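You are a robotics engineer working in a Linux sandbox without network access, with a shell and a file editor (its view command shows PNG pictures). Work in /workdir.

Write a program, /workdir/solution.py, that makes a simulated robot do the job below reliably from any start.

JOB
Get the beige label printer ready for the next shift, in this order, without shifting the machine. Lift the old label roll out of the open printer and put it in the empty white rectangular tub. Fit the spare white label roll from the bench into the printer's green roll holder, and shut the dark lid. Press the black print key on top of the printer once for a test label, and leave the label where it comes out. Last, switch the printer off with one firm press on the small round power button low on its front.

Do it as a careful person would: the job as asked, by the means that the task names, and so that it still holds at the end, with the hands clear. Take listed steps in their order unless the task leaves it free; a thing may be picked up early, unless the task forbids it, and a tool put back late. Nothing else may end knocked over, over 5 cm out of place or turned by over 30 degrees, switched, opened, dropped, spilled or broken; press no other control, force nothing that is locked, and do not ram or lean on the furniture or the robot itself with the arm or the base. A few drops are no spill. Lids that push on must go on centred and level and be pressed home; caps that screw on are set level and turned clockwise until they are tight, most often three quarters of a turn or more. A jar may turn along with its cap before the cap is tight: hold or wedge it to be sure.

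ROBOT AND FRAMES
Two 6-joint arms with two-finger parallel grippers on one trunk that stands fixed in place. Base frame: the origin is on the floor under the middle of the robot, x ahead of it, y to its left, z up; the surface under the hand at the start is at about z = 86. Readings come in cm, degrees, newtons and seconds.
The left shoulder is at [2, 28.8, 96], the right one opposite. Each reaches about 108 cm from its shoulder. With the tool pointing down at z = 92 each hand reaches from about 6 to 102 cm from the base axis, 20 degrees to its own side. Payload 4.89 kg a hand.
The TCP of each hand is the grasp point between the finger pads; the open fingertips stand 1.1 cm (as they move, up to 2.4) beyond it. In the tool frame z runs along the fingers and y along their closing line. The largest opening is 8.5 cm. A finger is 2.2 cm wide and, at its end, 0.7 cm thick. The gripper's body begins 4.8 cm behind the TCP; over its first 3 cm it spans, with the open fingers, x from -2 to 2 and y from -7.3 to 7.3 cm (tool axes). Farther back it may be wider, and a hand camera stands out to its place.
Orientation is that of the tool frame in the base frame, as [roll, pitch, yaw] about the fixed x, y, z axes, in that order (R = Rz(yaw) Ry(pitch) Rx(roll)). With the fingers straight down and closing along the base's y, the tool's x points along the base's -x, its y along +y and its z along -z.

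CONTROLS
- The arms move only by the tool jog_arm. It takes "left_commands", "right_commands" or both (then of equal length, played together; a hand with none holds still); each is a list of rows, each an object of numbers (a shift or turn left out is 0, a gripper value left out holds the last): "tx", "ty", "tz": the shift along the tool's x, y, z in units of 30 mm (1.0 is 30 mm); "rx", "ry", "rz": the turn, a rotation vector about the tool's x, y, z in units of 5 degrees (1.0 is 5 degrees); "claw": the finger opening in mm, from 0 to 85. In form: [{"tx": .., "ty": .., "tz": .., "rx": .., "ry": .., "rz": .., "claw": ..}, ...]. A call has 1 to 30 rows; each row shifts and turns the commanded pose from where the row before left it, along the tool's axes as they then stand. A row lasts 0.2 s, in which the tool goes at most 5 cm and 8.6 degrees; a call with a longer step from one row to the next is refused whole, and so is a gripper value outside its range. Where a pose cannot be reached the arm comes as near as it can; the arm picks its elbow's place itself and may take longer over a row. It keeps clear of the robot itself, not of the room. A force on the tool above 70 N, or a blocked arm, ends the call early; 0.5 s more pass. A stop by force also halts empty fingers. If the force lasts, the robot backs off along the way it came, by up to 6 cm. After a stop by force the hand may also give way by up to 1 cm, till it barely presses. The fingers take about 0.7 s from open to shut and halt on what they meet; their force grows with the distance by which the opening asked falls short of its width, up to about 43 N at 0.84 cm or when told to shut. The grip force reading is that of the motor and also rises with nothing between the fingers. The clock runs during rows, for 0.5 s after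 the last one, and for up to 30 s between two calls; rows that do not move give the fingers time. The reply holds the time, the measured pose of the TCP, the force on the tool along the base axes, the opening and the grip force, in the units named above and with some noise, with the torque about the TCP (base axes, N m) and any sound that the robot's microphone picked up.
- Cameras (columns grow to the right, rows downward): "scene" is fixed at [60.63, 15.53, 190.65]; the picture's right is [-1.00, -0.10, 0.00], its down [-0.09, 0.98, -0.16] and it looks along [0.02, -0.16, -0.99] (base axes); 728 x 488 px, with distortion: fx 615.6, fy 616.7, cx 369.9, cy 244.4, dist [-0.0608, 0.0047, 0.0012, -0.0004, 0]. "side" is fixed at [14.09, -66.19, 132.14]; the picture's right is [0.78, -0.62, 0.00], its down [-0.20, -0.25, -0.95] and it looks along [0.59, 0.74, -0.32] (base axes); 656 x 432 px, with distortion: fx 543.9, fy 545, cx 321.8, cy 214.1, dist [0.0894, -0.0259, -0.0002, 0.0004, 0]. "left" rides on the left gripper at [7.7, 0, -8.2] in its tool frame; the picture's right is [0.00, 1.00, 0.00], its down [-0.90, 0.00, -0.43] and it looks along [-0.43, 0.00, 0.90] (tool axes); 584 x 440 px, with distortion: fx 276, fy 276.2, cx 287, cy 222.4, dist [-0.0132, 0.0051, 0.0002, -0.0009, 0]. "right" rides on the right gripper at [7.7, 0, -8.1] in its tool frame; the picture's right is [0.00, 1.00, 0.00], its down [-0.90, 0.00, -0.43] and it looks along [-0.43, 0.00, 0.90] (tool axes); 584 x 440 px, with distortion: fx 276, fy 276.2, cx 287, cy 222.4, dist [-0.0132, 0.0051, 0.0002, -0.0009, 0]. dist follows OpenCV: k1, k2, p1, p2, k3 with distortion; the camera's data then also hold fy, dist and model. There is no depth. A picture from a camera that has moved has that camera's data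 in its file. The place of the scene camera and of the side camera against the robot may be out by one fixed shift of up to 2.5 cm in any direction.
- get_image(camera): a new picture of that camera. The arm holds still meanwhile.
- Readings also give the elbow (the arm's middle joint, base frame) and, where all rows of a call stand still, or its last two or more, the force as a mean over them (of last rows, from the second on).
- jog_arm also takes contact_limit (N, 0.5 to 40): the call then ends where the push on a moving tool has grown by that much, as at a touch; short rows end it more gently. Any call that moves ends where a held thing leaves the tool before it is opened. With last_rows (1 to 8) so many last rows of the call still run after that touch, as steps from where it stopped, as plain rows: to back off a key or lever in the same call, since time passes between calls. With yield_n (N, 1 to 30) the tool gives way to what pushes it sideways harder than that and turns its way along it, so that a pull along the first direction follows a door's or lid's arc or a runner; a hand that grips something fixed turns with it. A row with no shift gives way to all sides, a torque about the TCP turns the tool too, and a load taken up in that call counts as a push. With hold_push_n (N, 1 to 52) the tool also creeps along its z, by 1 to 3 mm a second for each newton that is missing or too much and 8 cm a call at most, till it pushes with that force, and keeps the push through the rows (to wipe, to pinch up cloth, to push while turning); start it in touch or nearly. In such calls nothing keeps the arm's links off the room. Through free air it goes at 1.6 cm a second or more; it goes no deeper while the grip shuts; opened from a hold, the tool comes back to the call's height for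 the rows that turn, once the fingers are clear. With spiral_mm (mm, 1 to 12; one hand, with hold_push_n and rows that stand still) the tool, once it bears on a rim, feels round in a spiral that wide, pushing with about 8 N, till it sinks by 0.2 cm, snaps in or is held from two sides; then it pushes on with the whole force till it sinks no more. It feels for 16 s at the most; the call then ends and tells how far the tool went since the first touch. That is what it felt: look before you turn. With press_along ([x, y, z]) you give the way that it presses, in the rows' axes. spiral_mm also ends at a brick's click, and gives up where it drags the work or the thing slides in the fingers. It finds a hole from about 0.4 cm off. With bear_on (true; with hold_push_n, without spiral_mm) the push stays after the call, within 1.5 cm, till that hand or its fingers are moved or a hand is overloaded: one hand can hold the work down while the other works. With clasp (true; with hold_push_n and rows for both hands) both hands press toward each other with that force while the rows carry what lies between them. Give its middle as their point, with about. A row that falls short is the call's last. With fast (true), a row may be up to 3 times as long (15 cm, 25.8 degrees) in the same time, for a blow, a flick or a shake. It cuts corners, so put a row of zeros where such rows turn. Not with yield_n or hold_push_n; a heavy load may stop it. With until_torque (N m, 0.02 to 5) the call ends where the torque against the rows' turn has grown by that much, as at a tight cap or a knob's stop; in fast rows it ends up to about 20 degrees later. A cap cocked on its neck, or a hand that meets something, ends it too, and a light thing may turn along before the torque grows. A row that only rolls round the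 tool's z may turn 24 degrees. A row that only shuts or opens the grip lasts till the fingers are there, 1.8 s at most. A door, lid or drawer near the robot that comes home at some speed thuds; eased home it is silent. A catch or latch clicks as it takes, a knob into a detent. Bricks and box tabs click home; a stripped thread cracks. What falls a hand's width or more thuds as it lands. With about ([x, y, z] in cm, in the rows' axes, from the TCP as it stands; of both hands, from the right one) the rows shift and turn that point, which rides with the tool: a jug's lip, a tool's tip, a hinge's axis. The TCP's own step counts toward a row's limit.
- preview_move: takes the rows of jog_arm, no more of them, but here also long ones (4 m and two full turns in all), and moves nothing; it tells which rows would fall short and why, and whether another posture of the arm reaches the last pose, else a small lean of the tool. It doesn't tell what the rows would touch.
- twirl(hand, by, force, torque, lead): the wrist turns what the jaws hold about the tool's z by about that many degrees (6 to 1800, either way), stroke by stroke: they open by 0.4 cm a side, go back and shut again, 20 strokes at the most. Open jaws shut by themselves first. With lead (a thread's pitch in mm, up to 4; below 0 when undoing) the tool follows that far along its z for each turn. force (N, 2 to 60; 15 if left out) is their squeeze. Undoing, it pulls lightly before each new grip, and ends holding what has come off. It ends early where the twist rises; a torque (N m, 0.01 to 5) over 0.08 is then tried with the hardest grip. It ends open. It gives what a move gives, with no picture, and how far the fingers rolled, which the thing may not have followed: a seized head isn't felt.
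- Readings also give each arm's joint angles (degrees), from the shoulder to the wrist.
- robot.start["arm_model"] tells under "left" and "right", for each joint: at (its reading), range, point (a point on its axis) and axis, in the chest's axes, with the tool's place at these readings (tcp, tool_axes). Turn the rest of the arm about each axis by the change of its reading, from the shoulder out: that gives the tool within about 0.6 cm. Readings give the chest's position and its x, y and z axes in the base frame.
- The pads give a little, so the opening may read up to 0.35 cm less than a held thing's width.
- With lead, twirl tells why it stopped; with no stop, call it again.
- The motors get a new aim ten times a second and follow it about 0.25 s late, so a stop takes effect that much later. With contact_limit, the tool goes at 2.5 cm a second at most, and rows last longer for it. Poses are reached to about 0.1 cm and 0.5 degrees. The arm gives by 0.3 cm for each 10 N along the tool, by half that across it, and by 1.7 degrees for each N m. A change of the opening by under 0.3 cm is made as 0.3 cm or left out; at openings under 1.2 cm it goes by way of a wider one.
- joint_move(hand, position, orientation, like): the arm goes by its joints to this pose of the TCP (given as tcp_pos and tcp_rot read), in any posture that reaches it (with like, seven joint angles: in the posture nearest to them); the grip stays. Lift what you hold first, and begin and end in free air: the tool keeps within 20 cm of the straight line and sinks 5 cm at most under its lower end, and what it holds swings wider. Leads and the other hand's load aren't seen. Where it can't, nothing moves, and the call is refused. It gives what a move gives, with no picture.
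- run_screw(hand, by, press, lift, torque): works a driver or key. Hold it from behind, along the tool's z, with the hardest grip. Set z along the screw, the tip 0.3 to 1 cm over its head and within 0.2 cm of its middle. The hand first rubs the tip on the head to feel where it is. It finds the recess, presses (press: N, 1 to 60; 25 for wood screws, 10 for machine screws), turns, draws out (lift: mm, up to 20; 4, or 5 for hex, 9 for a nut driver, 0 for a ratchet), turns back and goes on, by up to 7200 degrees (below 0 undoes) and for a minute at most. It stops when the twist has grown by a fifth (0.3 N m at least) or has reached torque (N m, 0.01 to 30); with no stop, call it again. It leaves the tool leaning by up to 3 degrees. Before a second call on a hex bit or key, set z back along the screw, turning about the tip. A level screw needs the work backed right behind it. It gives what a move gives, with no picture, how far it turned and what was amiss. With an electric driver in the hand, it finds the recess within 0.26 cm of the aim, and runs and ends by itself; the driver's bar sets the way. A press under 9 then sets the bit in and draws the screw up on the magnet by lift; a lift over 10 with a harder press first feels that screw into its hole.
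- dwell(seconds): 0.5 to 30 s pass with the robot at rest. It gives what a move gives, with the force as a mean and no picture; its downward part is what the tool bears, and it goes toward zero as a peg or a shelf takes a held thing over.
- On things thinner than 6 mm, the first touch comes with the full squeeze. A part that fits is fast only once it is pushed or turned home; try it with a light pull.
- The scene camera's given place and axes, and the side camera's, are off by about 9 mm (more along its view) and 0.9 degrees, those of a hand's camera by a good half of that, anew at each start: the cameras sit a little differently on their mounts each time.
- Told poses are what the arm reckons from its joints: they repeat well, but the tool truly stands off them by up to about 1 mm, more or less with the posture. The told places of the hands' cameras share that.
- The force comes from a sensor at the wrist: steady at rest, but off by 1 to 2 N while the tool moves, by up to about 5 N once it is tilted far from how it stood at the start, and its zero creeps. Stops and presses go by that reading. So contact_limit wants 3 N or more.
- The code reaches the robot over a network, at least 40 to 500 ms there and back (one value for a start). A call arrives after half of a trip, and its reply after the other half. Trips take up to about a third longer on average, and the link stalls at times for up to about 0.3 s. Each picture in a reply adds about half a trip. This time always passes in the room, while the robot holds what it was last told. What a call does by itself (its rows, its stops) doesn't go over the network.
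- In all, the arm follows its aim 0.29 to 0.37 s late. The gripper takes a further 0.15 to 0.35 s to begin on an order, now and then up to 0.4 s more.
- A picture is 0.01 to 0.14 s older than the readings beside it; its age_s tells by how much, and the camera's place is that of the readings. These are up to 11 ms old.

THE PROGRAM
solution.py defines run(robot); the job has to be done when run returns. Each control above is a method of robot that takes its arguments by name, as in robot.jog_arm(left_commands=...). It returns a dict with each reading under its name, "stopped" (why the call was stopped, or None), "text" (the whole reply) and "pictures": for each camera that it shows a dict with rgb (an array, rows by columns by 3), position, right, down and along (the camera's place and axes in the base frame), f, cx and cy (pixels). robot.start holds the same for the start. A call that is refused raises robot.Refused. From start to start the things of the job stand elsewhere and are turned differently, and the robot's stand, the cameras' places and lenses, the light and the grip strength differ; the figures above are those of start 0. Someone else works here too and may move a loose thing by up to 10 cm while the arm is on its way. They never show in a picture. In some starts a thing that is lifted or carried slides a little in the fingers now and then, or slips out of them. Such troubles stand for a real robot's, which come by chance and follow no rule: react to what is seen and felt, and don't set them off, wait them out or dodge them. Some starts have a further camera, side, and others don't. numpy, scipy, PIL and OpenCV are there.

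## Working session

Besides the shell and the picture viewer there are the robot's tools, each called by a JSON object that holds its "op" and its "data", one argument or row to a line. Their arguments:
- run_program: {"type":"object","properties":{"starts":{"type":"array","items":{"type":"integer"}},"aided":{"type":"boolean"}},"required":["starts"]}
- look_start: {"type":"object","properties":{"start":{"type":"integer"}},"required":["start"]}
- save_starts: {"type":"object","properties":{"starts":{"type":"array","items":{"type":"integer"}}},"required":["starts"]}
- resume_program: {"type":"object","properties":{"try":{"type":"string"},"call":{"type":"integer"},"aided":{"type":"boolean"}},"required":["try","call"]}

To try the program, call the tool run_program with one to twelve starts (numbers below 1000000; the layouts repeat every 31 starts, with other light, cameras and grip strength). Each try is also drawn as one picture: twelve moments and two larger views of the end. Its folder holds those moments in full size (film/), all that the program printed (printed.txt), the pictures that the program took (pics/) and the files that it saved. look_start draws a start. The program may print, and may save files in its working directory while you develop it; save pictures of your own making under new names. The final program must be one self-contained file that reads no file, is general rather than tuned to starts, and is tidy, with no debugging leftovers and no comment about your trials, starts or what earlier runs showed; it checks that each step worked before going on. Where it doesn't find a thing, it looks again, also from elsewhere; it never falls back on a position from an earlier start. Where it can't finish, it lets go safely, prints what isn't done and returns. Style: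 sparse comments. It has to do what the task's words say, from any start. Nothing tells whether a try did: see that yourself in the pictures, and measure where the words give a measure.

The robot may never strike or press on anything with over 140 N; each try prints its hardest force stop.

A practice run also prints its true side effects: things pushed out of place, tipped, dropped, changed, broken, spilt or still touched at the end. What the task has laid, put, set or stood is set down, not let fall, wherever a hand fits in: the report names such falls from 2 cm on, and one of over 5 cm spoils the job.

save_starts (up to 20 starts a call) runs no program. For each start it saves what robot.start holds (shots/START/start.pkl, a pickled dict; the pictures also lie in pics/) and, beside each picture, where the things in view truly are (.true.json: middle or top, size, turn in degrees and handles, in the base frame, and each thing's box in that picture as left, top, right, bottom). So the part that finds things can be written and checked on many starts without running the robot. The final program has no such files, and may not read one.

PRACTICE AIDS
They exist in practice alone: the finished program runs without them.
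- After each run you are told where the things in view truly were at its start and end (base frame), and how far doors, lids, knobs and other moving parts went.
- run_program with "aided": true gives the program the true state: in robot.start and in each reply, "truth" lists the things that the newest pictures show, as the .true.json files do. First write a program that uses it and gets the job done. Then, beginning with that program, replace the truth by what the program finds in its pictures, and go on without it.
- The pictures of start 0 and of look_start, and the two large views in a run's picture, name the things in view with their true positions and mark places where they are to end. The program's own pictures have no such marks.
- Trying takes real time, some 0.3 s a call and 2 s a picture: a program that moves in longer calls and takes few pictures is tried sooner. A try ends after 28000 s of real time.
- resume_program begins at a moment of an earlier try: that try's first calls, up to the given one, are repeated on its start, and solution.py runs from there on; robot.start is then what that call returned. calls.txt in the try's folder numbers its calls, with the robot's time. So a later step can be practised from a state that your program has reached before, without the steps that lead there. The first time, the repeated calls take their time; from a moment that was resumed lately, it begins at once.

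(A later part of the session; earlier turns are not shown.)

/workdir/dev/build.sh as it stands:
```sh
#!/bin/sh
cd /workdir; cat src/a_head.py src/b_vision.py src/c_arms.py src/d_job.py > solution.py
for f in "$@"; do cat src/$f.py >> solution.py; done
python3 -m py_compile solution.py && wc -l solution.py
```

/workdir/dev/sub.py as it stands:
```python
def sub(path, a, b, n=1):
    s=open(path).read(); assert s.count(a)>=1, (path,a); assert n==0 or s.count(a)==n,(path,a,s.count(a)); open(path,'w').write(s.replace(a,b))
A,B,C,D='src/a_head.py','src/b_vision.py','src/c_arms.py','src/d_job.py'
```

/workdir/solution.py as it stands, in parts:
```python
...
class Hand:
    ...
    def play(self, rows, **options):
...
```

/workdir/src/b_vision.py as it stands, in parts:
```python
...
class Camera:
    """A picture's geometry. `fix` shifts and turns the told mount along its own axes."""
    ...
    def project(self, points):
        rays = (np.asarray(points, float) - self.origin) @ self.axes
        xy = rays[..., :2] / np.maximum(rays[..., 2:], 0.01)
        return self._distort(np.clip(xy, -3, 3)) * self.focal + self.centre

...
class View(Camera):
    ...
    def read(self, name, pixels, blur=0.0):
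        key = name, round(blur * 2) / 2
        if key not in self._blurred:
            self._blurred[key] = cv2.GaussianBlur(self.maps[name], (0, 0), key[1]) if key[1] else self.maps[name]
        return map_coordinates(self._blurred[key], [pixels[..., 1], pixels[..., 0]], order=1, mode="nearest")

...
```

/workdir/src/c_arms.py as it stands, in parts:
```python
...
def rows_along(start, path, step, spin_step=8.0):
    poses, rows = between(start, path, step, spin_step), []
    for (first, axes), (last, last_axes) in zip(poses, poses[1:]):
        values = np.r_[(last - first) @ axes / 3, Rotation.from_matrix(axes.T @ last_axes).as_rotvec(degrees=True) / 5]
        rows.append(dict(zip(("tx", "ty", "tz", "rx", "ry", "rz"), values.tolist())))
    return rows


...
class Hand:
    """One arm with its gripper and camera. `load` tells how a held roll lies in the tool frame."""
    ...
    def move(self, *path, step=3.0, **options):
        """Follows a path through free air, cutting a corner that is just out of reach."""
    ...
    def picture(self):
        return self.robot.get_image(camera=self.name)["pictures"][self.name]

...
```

```bash
cd /workdir && cat src/d_job.py
```

```text
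# ---------------------------------------------------------------- ways to hold a roll

def roll_in_fingers(tilt):
    """Where a roll lies in the tool frame when the fingertips stay clear of the holder's side plates."""
    height = 1.45 + 1.1 * np.sin(np.radians(abs(tilt)))
    return np.array([0.0, 0.0, fingertip(ROLL_WIDTH)]) - height * UP @ tool(0, tilt)


def grasps(roll):
    """Pairs of tool axes and load: by the roll's two faces, or round its middle."""
    yaw, lean = np.degrees(np.arctan2(-roll[3], roll[4])), np.degrees(np.arcsin(np.clip(roll[5], -1, 1)))
    frame = turn("xz", [lean, yaw])
    spins = range(0, 360, 20) if abs(lean) > 80 else range(-24, 25, 6)
    for flip in (0, 180):
        for tilt in (-20, -10, 0, 10, 17, 24, 30):
            yield frame @ tool(flip, tilt), Load(roll_in_fingers(tilt), tool(0, tilt).T, ROLL_WIDTH)
        for spin, tilt in itertools.product(spins, range(-65, 36, 10)):
            axes, own = frame @ turn("y", spin) @ tool(flip + 90, tilt), tool(90, tilt).T
            for along, aside in itertools.product((0.0, -1.2, 1.2, -2.2, 2.2), (0.0, -0.25, 0.25)):
                yield axes, Load(np.array([0, aside, 0.4]) + along * own[:, 1], own, 2 * ROLL_RADIUS)


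def approach(axes):
    """The steepest way up that open fingers can take without brushing what lies between them."""
    way = UP - axes[2, 1] * axes[:, 1]
    return way / norm(way)


# ---------------------------------------------------------------- the job

def known(*poses):
    return [pose for pose in poses if pose is not None]


class Job:
    def __init__(self, robot):
        self.robot, self.readings = robot, dict(robot.start)
        self.left, self.right = (Hand(robot, name, self.readings) for name in ("left", "right"))
        self.left.other, self.right.other = self.right, self.left
        self.bench_z = NOMINAL_BENCH_Z
        self.printer = self.tub = self.old = self.spare = self.last_place = None
        self.lid_start, self.failed_grasps = LID_OPEN + 10, []

    # ---- getting about

    def clearance(self, points, position, axes):
        """How far points that ride with the tool stay from the bench, the tub and the printer with its lid open."""
        points = position + points @ axes.T
        if self.printer is None:
            return points[:, 2].min() - (self.bench_z + OVER_LID - 4.0)
        own = local(self.printer, points)
        lid = (-LID_LENGTH - 0.5, BODY[0, 1], 0), (0, BODY[1, 1], LID_THICKNESS)
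        distances = [own[:, 2], np.maximum(box_distance(own, *BODY), -box_distance(own, *BAY)),
                     box_distance(np.c_[own[:, 0], np.abs(own[:, 1]), own[:, 2]], *SIDE_PLATE),
                     box_distance(own, *PLATEN), box_distance(own, SHELF - (1.2, 3.75, 1.0), SHELF + (1.2, 3.75, 0.2)),
                     box_distance((own - HINGE) @ turn("y", LID_OPEN), *lid)]
        if self.tub is not None:
            own = local(self.tub, points)
            distances.append(np.maximum(box_distance(own, *TUB), -box_distance(own, *TUB_HOLLOW)))
        return np.min(distances)

    def over_bay(self, position):
        return self.printer is not None and box_distance(local(self.printer, position)[:2], *BAY[:, :2]) < 0

    def in_front(self, point, x):
        """The point, drawn forward to at most x in the printer's frame."""
        return point - max(local(self.printer, point)[0] - x, 0) * turn("z", self.printer[3])[:, 0]

    def above(self, points, position, axes):
        """The pose at travelling height over a pose, drawn forward where the open lid overhangs it."""
        height = OVER_LID if self.printer is None else TRAVEL_HEIGHT
        top = np.r_[position[:2], max(position[2], self.bench_z + height)]
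        if self.printer is None or top[2] < position[2] + 0.5:
            return top, axes
        tops = [top - shift * turn("z", self.printer[3])[:, 0] for shift in range(5)]
        return max(tops, key=lambda point: min(self.clearance(points, point, axes), 0.7)), axes

    def travel(self, hand, position, axes):
        """Up, across and down again; a roll leaves the bay over its side wall rather than over the keys."""
        points = gripper_points(hand.width)
        start, goal = self.above(points, *hand.pose), self.above(points, position, axes)
        way = [start, goal]
        if hand.load and self.over_bay(start[0]) and not self.over_bay(position):
            beside = local(self.printer, start[0])[0], 9.0 * hand.side, TRAVEL_HEIGHT
            way.insert(1, (place(self.printer, beside), start[1]))
        passed = between(start, way, 2, 10)[1:] or way
        if self.printer is not None and min(self.clearance(points, *pose) for pose in passed) < 0.3:
            way = [start, *[(self.in_front(point, -13), turned) for point, turned in (start, goal)], goal]
        hand.move(*way, (position, axes), step=2.0 if hand.load else 3.5)

    def park(self, hand):
        position = np.array([36.0, 42.0 * hand.side, self.bench_z + 30])
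        if norm(hand.pose[0] - position) > 1:
            self.travel(hand, position, tool())

    def clear_away(self, hand):
        if hand.load:
            self.lay_aside(hand)
        self.park(hand)

    # ---- looking

    def calibrate_cameras(self):
        hands = self.left, self.right
        for x in (56.0, 50.0, 62.0):
            pictures = {hand: [] for hand in hands}
            for yaw, tilt, aside in ((0, -10, 0), (40, 8, -7), (0, 32, -9), (0, 32, 9), (-40, 8, 7)):
                axes = tool(yaw, tilt)
                positions = [viewpoint(np.array([x, y + aside, self.bench_z]), axes, 30) for y in (14, -22)]
                rows = [rows_along(hand.pose, [(position, axes)], 3.5) for hand, position in zip(hands, positions)]
                left, right = (part + [STILL] * (max(map(len, rows)) + 2 - len(part)) for part in rows)
                self.readings.update(self.robot.jog_arm(left_commands=left[:30], right_commands=right[:30]))
                for hand in hands:
                    pictures[hand].append(hand.picture())
            for hand in hands:
                hand.wood = np.median([bench_colour(p["rgb"][:int(p["cy"])]) for p in pictures[hand]], axis=0)
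                if hand.fix is None:
                    hand.fix = calibrate(pictures[hand], self.bench_z, hand.width)
            if all(hand.fix is not None for hand in hands):
                self.bench_z = np.mean([hand.fix[6] for hand in hands])
                return
        raise Halt("the hand cameras could not be calibrated")

    def look_at(self, hand, point, distance, yaw=0.0, leans=(0,)):
        """Views of a point, one for each sideways lean of the hand; none if it is out of reach."""
        views, points = [], gripper_points(hand.width)
        for lean in leans:
            for farther, tilt in itertools.product((0, 7, 14), (5, 11, 18, 30, 42)):
                axes = turn("xz", [lean, yaw]) @ tool(0, tilt)
                position = viewpoint(point, axes, distance + farther)
                position[2] = max(position[2], self.bench_z + TRAVEL_HEIGHT)
                if self.clearance(points, position, axes) > 1.5 and hand.reaches((position, axes)):
                    self.travel(hand, position, axes)
                    views.append(hand.look(point))
                    break
            else:
                return []
        return views

    def hints(self, finder, pictures):
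        found = [f for name in ("scene", "side") if name in pictures
                 for f in finder([View(pictures[name], bench_colour(pictures[name]["rgb"]))])[:2]]
        return [f.pose for f in found if f.score > HINT_SCORE]

    def places_to_look(self, hand, finder, guesses):
        yield from guesses or self.hints(finder, self.robot.start["pictures"])
        if not hand.load:
            self.park(hand)
        yield from self.hints(finder, self.robot.get_image(camera="scene")["pictures"])
        for x, y in itertools.product((55, 78), (28, 5, -18, -40)):
            yield np.array([x, y, self.bench_z, 0.0])

    def seek(self, name, hand, finder, least_score, guesses, look, places=None):
        """A thing's pose from close by: at a guess, where the fixed cameras suggest, or anywhere on the bench."""
        for spot in itertools.islice(self.places_to_look(hand, finder, guesses), places):
            for _ in range(3):
                views = look(spot)
                found = [f for f in finder(views) if f.score > least_score] if views else []
                if not found:
                    break
                if apart(found[0].pose, spot) < 4:
                    return found[0].pose, views
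                spot = found[0].pose
        raise OutOfReach(f"the {name} is not to be seen")

    def seek_printer(self, hand, places=None):
        def finder(views):
            return find_printer(views[0], self.bench_z, known(self.printer))

        def look(spot):
            return self.look_at(hand, place(spot, (-6.5, 0, DISPLAY[2])), 20, spot[3])

        self.printer, views = self.seek("printer", hand, finder, PRINTER_SCORE, known(self.printer), look, places)
        return views[0]

    def follow_printer(self, hand):
        """Renews the printer's pose, unless a dropped roll hides its panel."""
        with suppress(OutOfReach):
            self.seek_printer(hand, places=1)

    def seek_tub(self, hand):
        def finder(views):
            return [f for f in find_tub(views[0], self.bench_z, known(self.tub))
                    if box_distance(local(self.printer, f.pose)[:2], *BODY[:, :2]) > 2]

        def look(spot):
            return self.look_at(hand, spot[:3] + (3.0 if hand.load else 0.0, 0.0, 2.0), 26)

        self.tub, _ = self.seek("tub", hand, finder, TUB_SCORE, known(self.tub), look)

    def seek_roll(self, hand, guess, other):
        """A roll's pose and the views of it; `other` is where the second roll was last seen."""
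        def finder(views):
            return [f for f in find_rolls(views, self.bench_z, [self.seat()])
                    if apart(f.pose, other) > 11 and (len(views) == 1 or self.could_rest(f.pose))]

        def look(spot):
            height = np.clip(spot[2] - self.bench_z, 5, 9)
            return self.look_at(hand, np.r_[spot[:2], self.bench_z + height], 23, leans=(-20, 20))

        roll, views = self.seek("roll", hand, finder, ROLL_SCORE, known(self.last_place, guess), look)
        self.last_place = None
        if self.seated(roll):
            roll = self.seat()
        elif abs(roll[5]) < 0.12 and roll[2] < self.bench_z + ROLL_RADIUS + 0.6:
            roll = np.r_[roll[:2], self.bench_z + ROLL_RADIUS, unit(roll[3:5]), 0.0]
        return roll, views

    def could_rest(self, roll):
        """Whether a roll would be borne by the bench, the printer or the tub."""
        lying, upright = abs(roll[5]) < 0.25, abs(roll[5]) > 0.95
        on_bench = (lying or upright) and roll[2] < self.bench_z + ROLL_RADIUS + 1.2
        by_printer = box_distance(local(self.printer, roll), *BODY) < 5.5
        return on_bench or by_printer or (self.tub is not None and apart(roll, self.tub) < 12)

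    def seat(self):
        return np.r_[place(self.printer, HOLDER), turn("z", self.printer[3])[:, 1]]

    def seated(self, roll):
        return norm(roll[:3] - self.seat()[:3]) < 1.0 and abs(roll[3:] @ self.seat()[3:]) > 0.98

    def in_tub(self, roll):
        own = local(self.tub, roll)
        return (np.abs(own[:2]) < TUB[1, :2] - 2.5).all() and own[2] < ROLL_RADIUS + 1.3

    # ---- handling a roll

    def choose(self, hand, centre, options, doubtful=lambda points, position, axes: False):
        """The handiest of the pairs (axes, load) that is clear of things and in reach with a roll at `centre`."""
        def rank(option):
            axes, load = option
            round_middle = 40 + 10 * norm(load.centre) + 60 * (abs(load.axes[2, 1]) > 0.85)
            return hand.awkwardness(centre, axes) + (0 if load.width == ROLL_WIDTH else round_middle)

        options = sorted((option for option in options if option[0][2, 2] < -0.55), key=rank)
        points, too_far = {width: gripper_points(opening) for width, opening in OPENINGS.items()}, []
        for choosy, margin, (axes, load) in itertools.product((True, False), (0.4, 0.05), options):
            position, parts = centre - axes @ load.centre, points[load.width]
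            if any(axes[:, 2] @ way > 0.999 for way in too_far) or self.clearance(parts, position, axes) < margin:
                continue
            hover = position + HOVER * approach(axes), axes
            top = self.above(parts, *hover)
            if min(self.clearance(parts, *pose) for pose in (hover, top)) < margin:
                continue
            if choosy and doubtful(parts, position, axes):
                continue
            if hand.reaches(top, hover, (position, axes)):
                return position, axes, load
            too_far.append(axes[:, 2])
        if too_far:
            raise OutOfReach(f"the {hand.name} hand cannot reach")
        return None

    def nudge(self, hand, roll):
        """Pushes a roll, as low as the fingers can get, toward the middle of the bay or away from the printer."""
        offset = (self.seat()[:3] - roll[:3]) * (1, 1, 0)
        if self.over_bay(roll):
            way = turn("z", self.printer[3])[:, 0]
            way, stroke = way * np.copysign(1, offset @ way), min(abs(offset @ way) + 1.2, 3.5)
        else:
            way, stroke = -unit(offset), 3.5
        axes, points, edge = tool(self.printer[3], 20, 90), gripper_points(0), rims(roll)
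        for point in sorted(edge[edge[:, 2] > roll[2]], key=lambda p: p @ way):
            start = touching(point - 0.3 * UP, way, axes) - 0.5 * way
            if min(self.clearance(points, start + distance * way, axes) for distance in (0, stroke)) > 0.25:
                break
        else:
            return
        if not hand.reaches((start + 4 * UP, axes), (start + stroke * way, axes)):
            raise OutOfReach(f"the {hand.name} hand cannot reach")
        hand.grip(0)
        self.travel(hand, start + 4 * UP, axes)
        hand.feel(start, 0.3, 3)
        hand.feel(hand.pose[0] + stroke * way, 0.2, 5)
        hand.shift(4 * UP - way)

    def grasp_for(self, hand, roll, views):
        """Avoids grasps that failed before, and places where the views show other things than the known ones."""
        def doubtful(points, position, axes):
            points = position + points @ axes.T
            low = points[points[:, 2] < self.bench_z + 9]
            failed = any(apart(roll, spot) < 1 and abs(axes[:, 1] @ way) > 0.95 for spot, way in self.failed_grasps)
            return failed or may_be_in_things(views, low).sum() > 3

        for view in views:
            view.hide(rims(roll, ROLL_RADIUS + 0.3))
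            view.hide(place(self.printer, box_corners(BODY[0] - 0.5, BODY[1] + 0.5)))
            view.hide(place(self.tub, box_corners(TUB[0] - 0.5, TUB[1] + 0.5)))
        return self.choose(hand, roll[:3], grasps(roll), doubtful)

    def pick(self, hand, roll, views):
        chosen = self.grasp_for(hand, roll, views)
        if chosen is None:
            self.nudge(hand, roll)
            raise Trouble("the fingers had no room round the roll")
        position, axes, load = chosen
        start = position + HOVER * approach(axes)
        hand.grip(OPENINGS[load.width])
        self.travel(hand, start, axes)
        if not self.over_bay(roll):
            seen = fit_roll([hand.look()], roll[None], np.array([1, 1, 0, 0, 0, 0]), (0.6, 0.35, 0.2, 0.1))
            if seen.score < 0.6 * ROLL_SCORE or apart(seen.pose, roll) > 0.7:
                self.failed_grasps.append((roll, axes[:, 1]))
                raise Trouble("the roll is not where it was")
        if not hand.feel(position, 0.5, 6):
            hand.grip(0)
        if abs(hand.width - load.width) > 0.45:
            hand.grip(OPENINGS[load.width])
            hand.move((start, axes), step=1.0)
            self.failed_grasps.append((roll, axes[:, 1]))
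            raise Trouble("the fingers did not close on the roll")
        hand.load = load
        hand.shift(3 * approach(axes), step=0.5, contact_limit=9)

    def set_down(self, hand, floor, yaws):
        """Lays the held roll on a point by touch, with its axis across one of the yaws, or else stands it there."""
        load, centre = hand.load, floor + ROLL_RADIUS * UP
        lying = [turn("yz", [spin, yaw]) for yaw in yaws for spin in range(-28, 29, 7)]
        chosen = self.choose(hand, centre, [(frame @ load.axes.T, load) for frame in lying])
        if chosen is None:
            standing = [turn("xz", [lean, yaw]) for yaw in yaws for lean in (-90, 90)]
            chosen = self.choose(hand, floor + ROLL_WIDTH / 2 * UP, [(frame @ load.axes.T, load) for frame in standing])
        if chosen is None:
            raise Trouble("there is no room to set the roll down")
        position, axes, _ = chosen
        self.travel(hand, position + (HOVER + 1.5) * UP, axes)
        if not hand.feel(position + 0.7 * UP, 0.4, 6):
            hand.feel(position - 1.0 * UP, 0.1, 4)
        if hand.pose[0][2] > position[2] + 2.2:
            hand.shift(2 * UP, step=1.0)
            raise Trouble("the roll met something on its way down")
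        hand.grip(OPENINGS[load.width])
        hand.shift(HOVER * approach(axes), step=1.0)
        self.last_place = centre

    def lay_aside(self, hand):
        """Lays the held roll on bare bench in front of the printer."""
        near = place(self.printer, (-25, 0, 0))
        for view in self.look_at(hand, near + (5, 0, 0), 30):
            spot, room = bare_place(view, near)
            if room > 5.5:
                return self.set_down(hand, spot, (0, 180))
        raise Trouble("there is no room on the bench")

    # ---- the steps; each can be begun again from where it went wrong

    def survey(self, hand):
        self.seek_printer(hand)
        self.old = self.seat()
        self.spare, _ = self.seek_roll(hand, None, self.old)

    def remove_old_roll(self, hand):
        if not hand.load:
            self.seek_tub(hand)
            self.follow_printer(hand)
            self.old, views = self.seek_roll(hand, self.old, self.spare)
            self.pick(hand, self.old, views)
        self.seek_tub(hand)
        self.set_down(hand, self.tub[:3] + TUB_HOLLOW[0, 2] * UP, self.tub[3] + np.arange(0, 360, 90))
        self.old, _ = self.seek_roll(hand, None, self.spare)
        self.seek_tub(hand)
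        if not self.in_tub(self.old):
            raise Trouble("the old roll does not lie in the tub")

    def fit_spare_roll(self, hand):
        if hand.load:
            self.lay_aside(hand)
        self.follow_printer(hand)
        self.spare, views = self.seek_roll(hand, self.spare, self.old)
        self.pick(hand, self.spare, views)
        if hand.load.width != ROLL_WIDTH:
            raise Trouble("the roll has to be taken again by its faces")
        self.set_down(hand, self.seat()[:3] - ROLL_RADIUS * UP, self.printer[3] + np.array([0, 180]))
        self.spare, _ = self.seek_roll(hand, None, self.old)
        if not self.seated(self.spare):
            raise Trouble("the spare roll does not sit in the holder")

    def shut_lid(self, hand):
        hand.grip(0)
        self.seek_printer(hand)
        axes = tool(self.printer[3], 40)
        angles = np.arange(self.lid_start, 15, -4)
        edge = [HINGE + turn("y", angle) @ (-LID_LENGTH, 0, LID_THICKNESS) for angle in angles]
        arc = [(point - axes @ (1.1, 0, 0.4), axes) for point in place(self.printer, edge)]
        over = arc[0][0] + 4.5 * UP, axes
        if not hand.reaches(over, arc[0]):
            raise OutOfReach(f"the {hand.name} hand cannot reach behind the lid")
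        self.travel(hand, *over)
        self.lid_start = min(self.lid_start + 12, 112)
        hand.move(*arc, step=1.2, contact_limit=12)
        shut = touching(place(self.printer, HINGE + (-13, 0, LID_THICKNESS)), -UP, axes)
        touched = hand.feel(shut + 0.6 * UP, 0.4, 8) or hand.feel(shut - 0.6 * UP, 0.1, 6)
        height = hand.pose[0][2] - shut[2]
        hand.shift(3 * UP)
        if not touched or abs(height) > 0.5 or not lid_covers_bay(self.seek_printer(hand), self.printer):
            raise Trouble("the lid did not come down")

    def press(self, hand, position, direction):
        """One even stroke onto a key and off again."""
        axes = hand.pose[1]
        hand.move((position - 0.7 * direction, axes), contact_limit=6)
        stroke = rows_along(hand.pose, [(position + 0.6 * direction, axes)], 0.06)
        back = rows_along((position, axes), [(position - 1.2 * direction, axes)], 0.4)
        hand.play(stroke + back, contact_limit=5, last_rows=len(back))
        self.readings.update(self.robot.dwell(seconds=2))

    def print_label(self, hand):
        hand.grip(0)
        if label_is_out(self.seek_printer(hand), self.printer):
            return
        axes = tool(self.printer[3], 12)
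        position = touching(place(self.printer, PRINT_KEY), -UP, axes)
        self.travel(hand, position + 2 * UP, axes)
        self.press(hand, position, -UP)
        if not label_is_out(self.seek_printer(hand), self.printer):
            raise Trouble("no test label came out")

    def switch_off(self, hand):
        hand.grip(0)
        if not display_is_lit(self.seek_printer(hand), self.printer):
            return
        frame = turn("z", self.printer[3])
        axes = tool(self.printer[3] + 20, 45, 130)
        position = touching(place(self.printer, POWER_KEY), frame[:, 0], axes)
        way = [(position + frame @ offset, axes) for offset in ((-9, -2, 12), (-5, -1, 1), (-1.2, 0, 0))]
        self.travel(hand, *way[0])
        try:
            hand.move(*way[1:], contact_limit=6)
            self.press(hand, position, frame[:, 0])
        finally:
            hand.move(*way[1::-1])
        if display_is_lit(self.seek_printer(hand), self.printer):
            raise Trouble("the display is still lit")

    def do(self, step, hand, attempts):
        """Repeats a step until it has worked, and tells whether it did."""
        for _ in range(attempts):
            try:
                self.clear_away(hand.other)
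                step(hand)
                return True
            except (Trouble, self.robot.Refused) as trouble:
                print(f"Trouble: {trouble}.")
                if isinstance(trouble, Slip):
                    self.last_place = hand.pose[0]
                    hand.grip(OPENINGS[ROLL_WIDTH])
                if isinstance(trouble, OutOfReach):
                    hand = hand.other
        return False

    def withdraw(self):
        for hand in sorted((self.left, self.right), key=lambda h: -h.pose[0][0]):
            with suppress(Trouble, Halt, self.robot.Refused):
                self.clear_away(hand)
            with suppress(Trouble, Halt, self.robot.Refused):
                if hand.load:
                    hand.feel(np.r_[hand.pose[0][:2], self.bench_z], 0.4, 5)
                    hand.grip(8.5)
                self.park(hand)


def run(robot):
    job = Job(robot)
    steps = [("find the printer and the spare roll", job.survey, job.left, 4),
             ("put the old roll in the tub", job.remove_old_roll, job.right, 10),
             ("fit the spare roll", job.fit_spare_roll, job.left, 10),
             ("shut the lid", job.shut_lid, job.left, 4),
             ("print a test label", job.print_label, job.left, 3),
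             ("switch the printer off", job.switch_off, job.left, 3)]
    try:
        job.calibrate_cameras()
        while steps and job.do(*steps[0][1:]):
            steps.pop(0)
    except Exception as reason:
        print(f"Stopped: {reason}.")
    job.withdraw()
    print("Not done: " + "; ".join(step[0] for step in steps) if steps else "The printer is ready and switched off.")
```

```bash
cd /workdir && cat > src/z_press.py <<'EOF'
np.set_printoptions(suppress=True, precision=2)
def _lit(robot):
    p = robot.get_image(camera="scene")["pictures"]["scene"]; rgb = p["rgb"].astype(float)
    u, v = Camera(p).project(np.array([70.5, 18.9, 94.6])).round().astype(int)
    w = rgb[v - 25:v + 25, u - 25:u + 25]
    return int(((w[..., 1] - w[..., 0] > 35) & (w[..., 2] - w[..., 1] < 30)).sum())
def run(robot):
    R = dict(robot.start); h = Hand(robot, "left", R); p0, A = h.pose; X = np.array([1., 0, 0])
    P = np.array([66.03, 9.79, 89.28]); state = _lit(robot) > 30; rng = np.random.default_rng(1); out = {}
    def trial(name, rows, **o):
        nonlocal state
        r = robot.jog_arm(left_commands=rows, **o); R.update(r); now = _lit(robot) > 30
        t = [l.split()[4][:-1] for l in r["text"].split("\n") if "a touch in" in l]
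        out.setdefault(name, []).append(("" if now != state else "SAME") + ("" if r.get("heard") == "click" else f"({r.get('heard')})") + "".join(t)); state = now
        h.move((P - 0.7 * X + rng.normal(size=3) * (0.05, 0.03, 0.03), A))
    back = rows_along((P, A), [(P - 1.2 * X, A)], 0.4)
    try:
        for i in range(60):
            trial("A", rows_along(h.pose, [(P + 0.63 * X, A)], 0.06)[-25:] + back, contact_limit=5, last_rows=len(back))
            trial("B", rows_along(h.pose, [(P + 0.85 * X, A)], 0.15) + back, contact_limit=4, last_rows=len(back))
    except Exception as e:
        print("err", e)
    for k in out: print(k, " ".join(out[k]))
    h.move((P + (-4, 0, 2), A)); h.picture()
EOF
dev/build.sh z_press; cat src/c_arms.py
```

```text
1166 solution.py
# ---------------------------------------------------------------- the arms
# A tool pose is a pair (position, axes); a path is a list of tool poses.

def tool(yaw=0.0, tilt=0.0, roll=0.0):
    """Axes of a tool whose fingers lean by `tilt` from straight down toward the heading `yaw`."""
    return turn("yz", [-tilt, yaw]) @ np.diag([-1.0, 1.0, -1.0]) @ turn("z", roll)


def fingertip(width):
    """How far the fingertips stand beyond the TCP at an opening."""
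    return np.interp(width, (0, 3, 6.2, 7.6, 8.5), (2.4, 2.3, 1.85, 1.45, 1.1))


def touching(point, direction, axes):
    """The TCP at which shut fingers that move along `direction` first touch a point."""
    corners = rectangle((0, 0, fingertip(0)), 1.1, 0.7) @ axes.T
    lead = corners @ direction
    return point - corners[lead > lead.max() - 0.02].mean(0)


def viewpoint(point, axes, distance):
    """The TCP at which the hand's camera has a point above the fingers in its picture."""
    return point[:3] - axes @ (CAMERA + distance * np.array([-0.2, 0.0, 0.98]))


def gripper_points(width):
    """Points that fill the fingers and outline the wrist, its connector and the camera, in the tool frame."""
    depth, u, v = np.meshgrid(np.arange(0, 10, 0.4), np.linspace(-1, 1, 7), np.linspace(0, 1, 5))
    half_x = np.interp(depth, (3.3, 4.7), (1.1, 2.0))
    thickness = np.interp(depth, (0, 3.3, 4.7, 8.4), (0.7, 1.4, 3.05, max(3.05, 6.4 - width / 2)))
    finger = np.stack([u * half_x, width / 2 + v * thickness, fingertip(width) - depth], -1).reshape(-1, 3)
    wrist = [circle((0, 0, -z), np.interp(z, (8, 14), (3.8, 5.0)), 32) for z in np.arange(8, 26, 0.8)]
    camera = [circle(CAMERA + (0, 0, z), 2.4) for z in (0, -1.2, -2.4)]
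    connector = [rectangle((-5.5, 0, -z), 1.0, half_y) for z in np.arange(10, 15) for half_y in (0.7, 2.1)]
    return np.concatenate([finger, finger * (1, -1, 1), *wrist, *connector, *camera])


def between(start, path, step, spin_step):
    """The poses along a path, at most a step apart, from its start on."""
    poses = [start]
    for (first, axes), (last, last_axes) in zip([start, *path], path):
        spin = Rotation.from_matrix(axes.T @ last_axes).as_rotvec(degrees=True)
        count = int(np.ceil(max(norm(last - first) / step, norm(spin) / spin_step) - 1e-6))
        poses += [(first + (last - first) * part, axes @ Rotation.from_rotvec(spin * part, degrees=True).as_matrix())
                  for part in np.linspace(0, 1, count + 1)[1:]]
    return poses


def rows_along(start, path, step, spin_step=8.0):
    poses, rows = between(start, path, step, spin_step), []
    for (first, axes), (last, last_axes) in zip(poses, poses[1:]):
        values = np.r_[(last - first) @ axes / 3, Rotation.from_matrix(axes.T @ last_axes).as_rotvec(degrees=True) / 5]
        rows.append(dict(zip(("tx", "ty", "tz", "rx", "ry", "rz"), values.tolist())))
    return rows


STILL = {"tx": 0.0}


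class Hand:
    """One arm with its gripper and camera. `load` tells how a held roll lies in the tool frame."""

    def __init__(self, robot, name, readings):
        self.robot, self.name, self.readings = robot, name, readings
        self.shoulder = np.array(robot.start["arm_model"][name]["point"][0])
        self.side = np.sign(self.shoulder[1])
        self.other = self.fix = self.wood = self.load = None

    @property
    def pose(self):
        return np.array(self.readings[self.name + "_tcp_pos"]), turn("xyz", self.readings[self.name + "_tcp_rot"])

    @property
    def width(self):
        return self.readings[self.name + "_gripper_width"]

    def awkwardness(self, position, axes):
        heading = np.degrees(np.arctan2(*(position[:2] - self.shoulder[:2])[::-1]))
        lean = np.degrees(np.arccos(np.clip(axes[:, 2] @ tool(heading, 10)[:, 2], -1, 1)))
        return lean + 0.15 * np.degrees(Rotation.from_matrix(axes.T @ tool(heading)).magnitude())

    def reaches(self, *path):
        """Whether the arm can follow a path, and ends well away from the other hand."""
        if min(apart(point, self.other.pose[0]) for point in np.linspace(self.shoulder, path[-1][0], 20)) < 28:
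            return False
        rows = rows_along(self.pose, path, 60.0, 90.0) or [STILL]
        return "fall short" not in self.robot.preview_move(**{self.name + "_commands": rows})["text"]

    def play(self, rows, **options):
        for i in range(0, len(rows), 30):
            reply = self.robot.jog_arm(**{self.name + "_commands": rows[i:i + 30]}, **options)
            self.readings.update(reply)
            if self.load and (self.width < self.load.width - 0.7 or "left the tool" in str(reply["stopped"])):
                self.load = None
                raise Slip("the roll slipped out of the fingers")
            if reply["stopped"] and "contact_limit" not in options:
                raise Halt(f"the {self.name} arm ran into something")
            if reply["stopped"] or "short" in reply["text"]:
                break
        return bool(reply["stopped"])

    def move(self, *path, step=3.0, **options):
        """Follows a path through free air, cutting a corner that is just out of reach."""
        for _ in range(3):
            if self.play(rows_along(self.pose, path, step) + [STILL], **options):
                raise Trouble(f"the {self.name} hand met something")
            misses = [norm(self.pose[0] - position) for position, _ in path]
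            if misses[-1] < 0.15:
                return
            passed = max((i + 1 for i, miss in enumerate(misses) if miss < 4), default=0)
            path = path[passed:] or path[-1:]
        if misses[-1] > 1.5:
            raise OutOfReach(f"the {self.name} hand did not get there")

    def shift(self, offset, **options):
        self.move((self.pose[0] + offset, self.pose[1]), **options)

    def feel(self, position, step, limit):
        """Moves toward a position and tells whether a touch ended the move."""
        rows = rows_along(self.pose, [(position, self.pose[1])], step)
        return self.play(rows + [STILL], contact_limit=limit)

    def grip(self, width):
        self.load = None
        self.play([{"claw": 10.0 * width}])
        self.play([STILL])

    def picture(self):
        return self.robot.get_image(camera=self.name)["pictures"][self.name]

    def look(self, aim=None):
        """A view with the fingers and their load blanked out."""
        view = View(self.picture(), self.wood, self.fix, aim)
        position, axes = self.pose
        tip, gap = fingertip(self.width), self.width / 2
        finger = np.r_[rectangle((0, gap + 0.6, tip), 1.2, 0.45), rectangle((0, gap + 0.9, tip - 4), 1.2, 0.7)]
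        link = np.r_[rectangle((0, gap + 1.2, tip - 3.8), 1.5, 1.0), rectangle((0, 4.6, -6), 2.0, 3.2)]
        for part, side in itertools.product((finger, link, rectangle((0, 3, -6), 3, 5)), (-1, 1)):
            view.hide(position + part * (1, side, 1) @ axes.T)
        if self.load:
            roll = np.r_[position + axes @ self.load.centre, axes @ self.load.axes[:, 1]]
            view.hide(rims(roll, ROLL_RADIUS + 0.2))
        return view
```

{"op": "resume_program", "data": {
  "try": "runs/025_start104",
  "call": 138
}}

```text
start 104: the program ran to its end; ended at 1036 s after 363 calls; force stops 0; side effects: none; picture: runs/031_start104/film.png
truly, at the start (base frame, cm): label roll middle [79.7, 15.0, 90.4], turned -90.0 degrees; sorting tub top [66.5, -8.9, 86.2], turned 99.0 degrees; label roll middle [62.3, 31.0, 89.5], turned -90.0 degrees; printer lid middle [86.7, 15.0, 102.6], turned to 78.0 degrees (shut 0.0, open 105.0); print key middle [70.5, 11.0, 94.7], slid to -0.0 (shut 0.0, open 0.2); printer power key middle [68.5, 11.0, 88.5], slid to -0.0 (shut 0.0, open 0.2); label printer middle [77.2, 15.0, 90.7], turned -90.0 degrees; jar lid middle [77.0, 32.0, 93.1], turned -90.0 degrees; small parts jar middle [77.0, 32.0, 89.7], turned -90.0 degrees
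truly, at the end (base frame, cm): label roll middle [67.7, -8.7, 90.0], turned -80.0 degrees; sorting tub top [66.5, -8.9, 86.2], turned 99.0 degrees; label roll middle [79.7, 15.0, 90.3], turned -90.0 degrees; printer lid middle [80.1, 15.0, 95.6], turned to -0.0 degrees (shut 0.0, open 105.0); print key middle [70.5, 11.0, 94.7], slid to -0.0 (shut 0.0, open 0.2); printer power key middle [68.6, 11.0, 88.5], slid to -0.0 (shut 0.0, open 0.2); label printer middle [77.2, 15.0, 90.7], turned -90.0 degrees; sorting tub middle [66.5, -8.9, 88.0], turned 99.0 degrees; lock box key middle [78.4, -6.1, 86.3], turned -70.0 degrees; small parts jar middle [77.0, 32.0, 89.7], turned -90.0 degrees; jar lid middle [77.0, 32.0, 93.1], turned -90.0 degrees; sponge middle [40.0, -47.0, 87.6]; white charging plug middle [103.5, 3.8, 86.3], turned 0.0 degrees; bagged spoon middle [68.4, -55.0, 86.7], turned -70.0 degrees
truly, parts that move: printer lid turns from 0 (shut) to 105 (open) degrees: 78 at the start, -0 to 78 on the way, -0 at the end; print key slides from 0 (shut) to 2 (open) mm: -0 at the start, -0 to -0 on the way, -0 at the end; printer power key slides from 0 (shut) to 2 (open) mm: -0 at the start, -0 to -0 on the way, -0 at the end
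A 22 22 22 22 23 23 SAME21 22 22 23 23 22 22 21 22 23 20 23 22 21 22 20 23 23 22 20 24 22 21 21 24 20 22 23 20 21 23 22 23 20 22 24 22 24 22 20 19 20 19 21 20 24 23 22 23 23 24 24 21 24
B 10 10 10 10 10 9 10 10 10 10 10 10 10 10 10 9 9 10 10 9 9 10 9 10 9 10 10 10 10 10 9 10 9 10 10 9 11 10 10 9 10 10 10 10 10 10 10 10 10 10 10 9 10 11 9 9 9 10 10 9
```

```bash
cd /workdir && python3 - <<'EOF'
s=open('src/z_press.py').read()
s=s.replace('''        for i in range(60):
            trial("A", rows_along(h.pose, [(P + 0.63 * X, A)], 0.06)[-25:] + back, contact_limit=5, last_rows=len(back))
''','''        for i in range(220):
''').replace("default_rng(1)","default_rng(2)").replace("(0.05, 0.03, 0.03)","(0.08, 0.05, 0.05)")
open('src/z_press.py','w').write(s)
EOF
dev/build.sh z_press
```

```text
1165 solution.py
```

{"op": "resume_program", "data": {
  "try": "runs/025_start104",
  "call": 138
}}

```text
start 104: the program ran to its end; ended at 1438 s after 664 calls; force stops 0; side effects: none; picture: runs/032_start104/film.png
truly, at the start (base frame, cm): label roll middle [79.7, 15.0, 90.4], turned -90.0 degrees; sorting tub top [66.5, -8.9, 86.2], turned 99.0 degrees; label roll middle [62.3, 31.0, 89.5], turned -90.0 degrees; printer lid middle [86.7, 15.0, 102.6], turned to 78.0 degrees (shut 0.0, open 105.0); print key middle [70.5, 11.0, 94.7], slid to -0.0 (shut 0.0, open 0.2); printer power key middle [68.5, 11.0, 88.5], slid to -0.0 (shut 0.0, open 0.2); label printer middle [77.2, 15.0, 90.7], turned -90.0 degrees; jar lid middle [77.0, 32.0, 93.1], turned -90.0 degrees; small parts jar middle [77.0, 32.0, 89.7], turned -90.0 degrees
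truly, at the end (base frame, cm): label roll middle [67.7, -8.7, 90.0], turned -80.0 degrees; sorting tub top [66.5, -8.9, 86.2], turned 99.0 degrees; label roll middle [79.8, 15.0, 90.3], turned -90.0 degrees; printer lid middle [80.1, 15.0, 95.6], turned to -0.0 degrees (shut 0.0, open 105.0); print key middle [70.5, 11.0, 94.7], slid to -0.0 (shut 0.0, open 0.2); printer power key middle [68.6, 11.0, 88.5], slid to -0.0 (shut 0.0, open 0.2); label printer middle [77.2, 15.0, 90.7], turned -90.0 degrees; sorting tub middle [66.5, -8.9, 88.0], turned 99.0 degrees; lock box key middle [78.4, -6.1, 86.3], turned -70.0 degrees; small parts jar middle [77.0, 32.0, 89.7], turned -90.0 degrees; jar lid middle [77.0, 32.0, 93.1], turned -90.0 degrees; sponge middle [40.0, -47.0, 87.6]; white charging plug middle [103.5, 3.8, 86.3], turned 0.0 degrees; bagged spoon middle [68.4, -55.0, 86.7], turned -70.0 degrees
truly, parts that move: printer lid turns from 0 (shut) to 105 (open) degrees: 78 at the start, -0 to 78 on the way, -0 at the end; print key slides from 0 (shut) to 2 (open) mm: -0 at the start, -0 to -0 on the way, -0 at the end; printer power key slides from 0 (shut) to 2 (open) mm: -0 at the start, -0 to -0 on the way, -0 at the end
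B 11 10 11 10 10 10 10 10 9 10 11 10 10 9 10 10 9 10 10 10 10 10 10 10 10 10 10 10 10 11 10 8 11 10 9 10 8 9 10 9 8 10 9 10 10 9 10 9 10 10 9 12 10 10 10 10 10 10 10 10 10 10 10 9 11 10 9 9 10 9 11 10 9 10 10 10 9 9 8 10 10 11 10 10 9 10 10 10 11 10 11 10 9 10 9 9 11 10 8 10 11 9 10 9 9 10 11 10 9 11 10 10 9 11 10 10 10 9 9 9 10 10 10 10 11 10 10 9 10 11 10 9 9 11 9 10 9 10 10 10 10 10 10 9 8 10 10 10 8 11 10 10 10 11 10 9 10 10 10 9 10 10 9 10 10 11 10 11 10 10 10 10 9 11 10 10 10 10 10 10 10 9 10 11 10 9 10 10 10 10 10 9 9 10 10 10 10 10 10 10 9 9 10 11 11 11 10 10 12 9 10 10 10 10 10 9 10 10 10 10
```

```bash
cd /workdir && python3 - <<'EOF'
exec(open('dev/sub.py').read())
sub(D,'''        """One even stroke onto a key and off again."""''','''        """One brisk stroke onto a key and straight off again."""''')
sub(D,'''[(position + 0.6 * direction, axes)], 0.06)''','''[(position + 0.85 * direction, axes)], 0.15)''')
sub(D,'''hand.play(stroke + back, contact_limit=5, last_rows''','''hand.play(stroke + back, contact_limit=4, last_rows''')
EOF
dev/build.sh; grep -n "_lit\b\|_SEED\|truth" solution.py | head
```

```text
1142 solution.py
342:def display_is_lit(view, printer):
1085:        if not display_is_lit(self.seek_printer(hand), self.printer):
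1097:        if display_is_lit(self.seek_printer(hand), self.printer):
```

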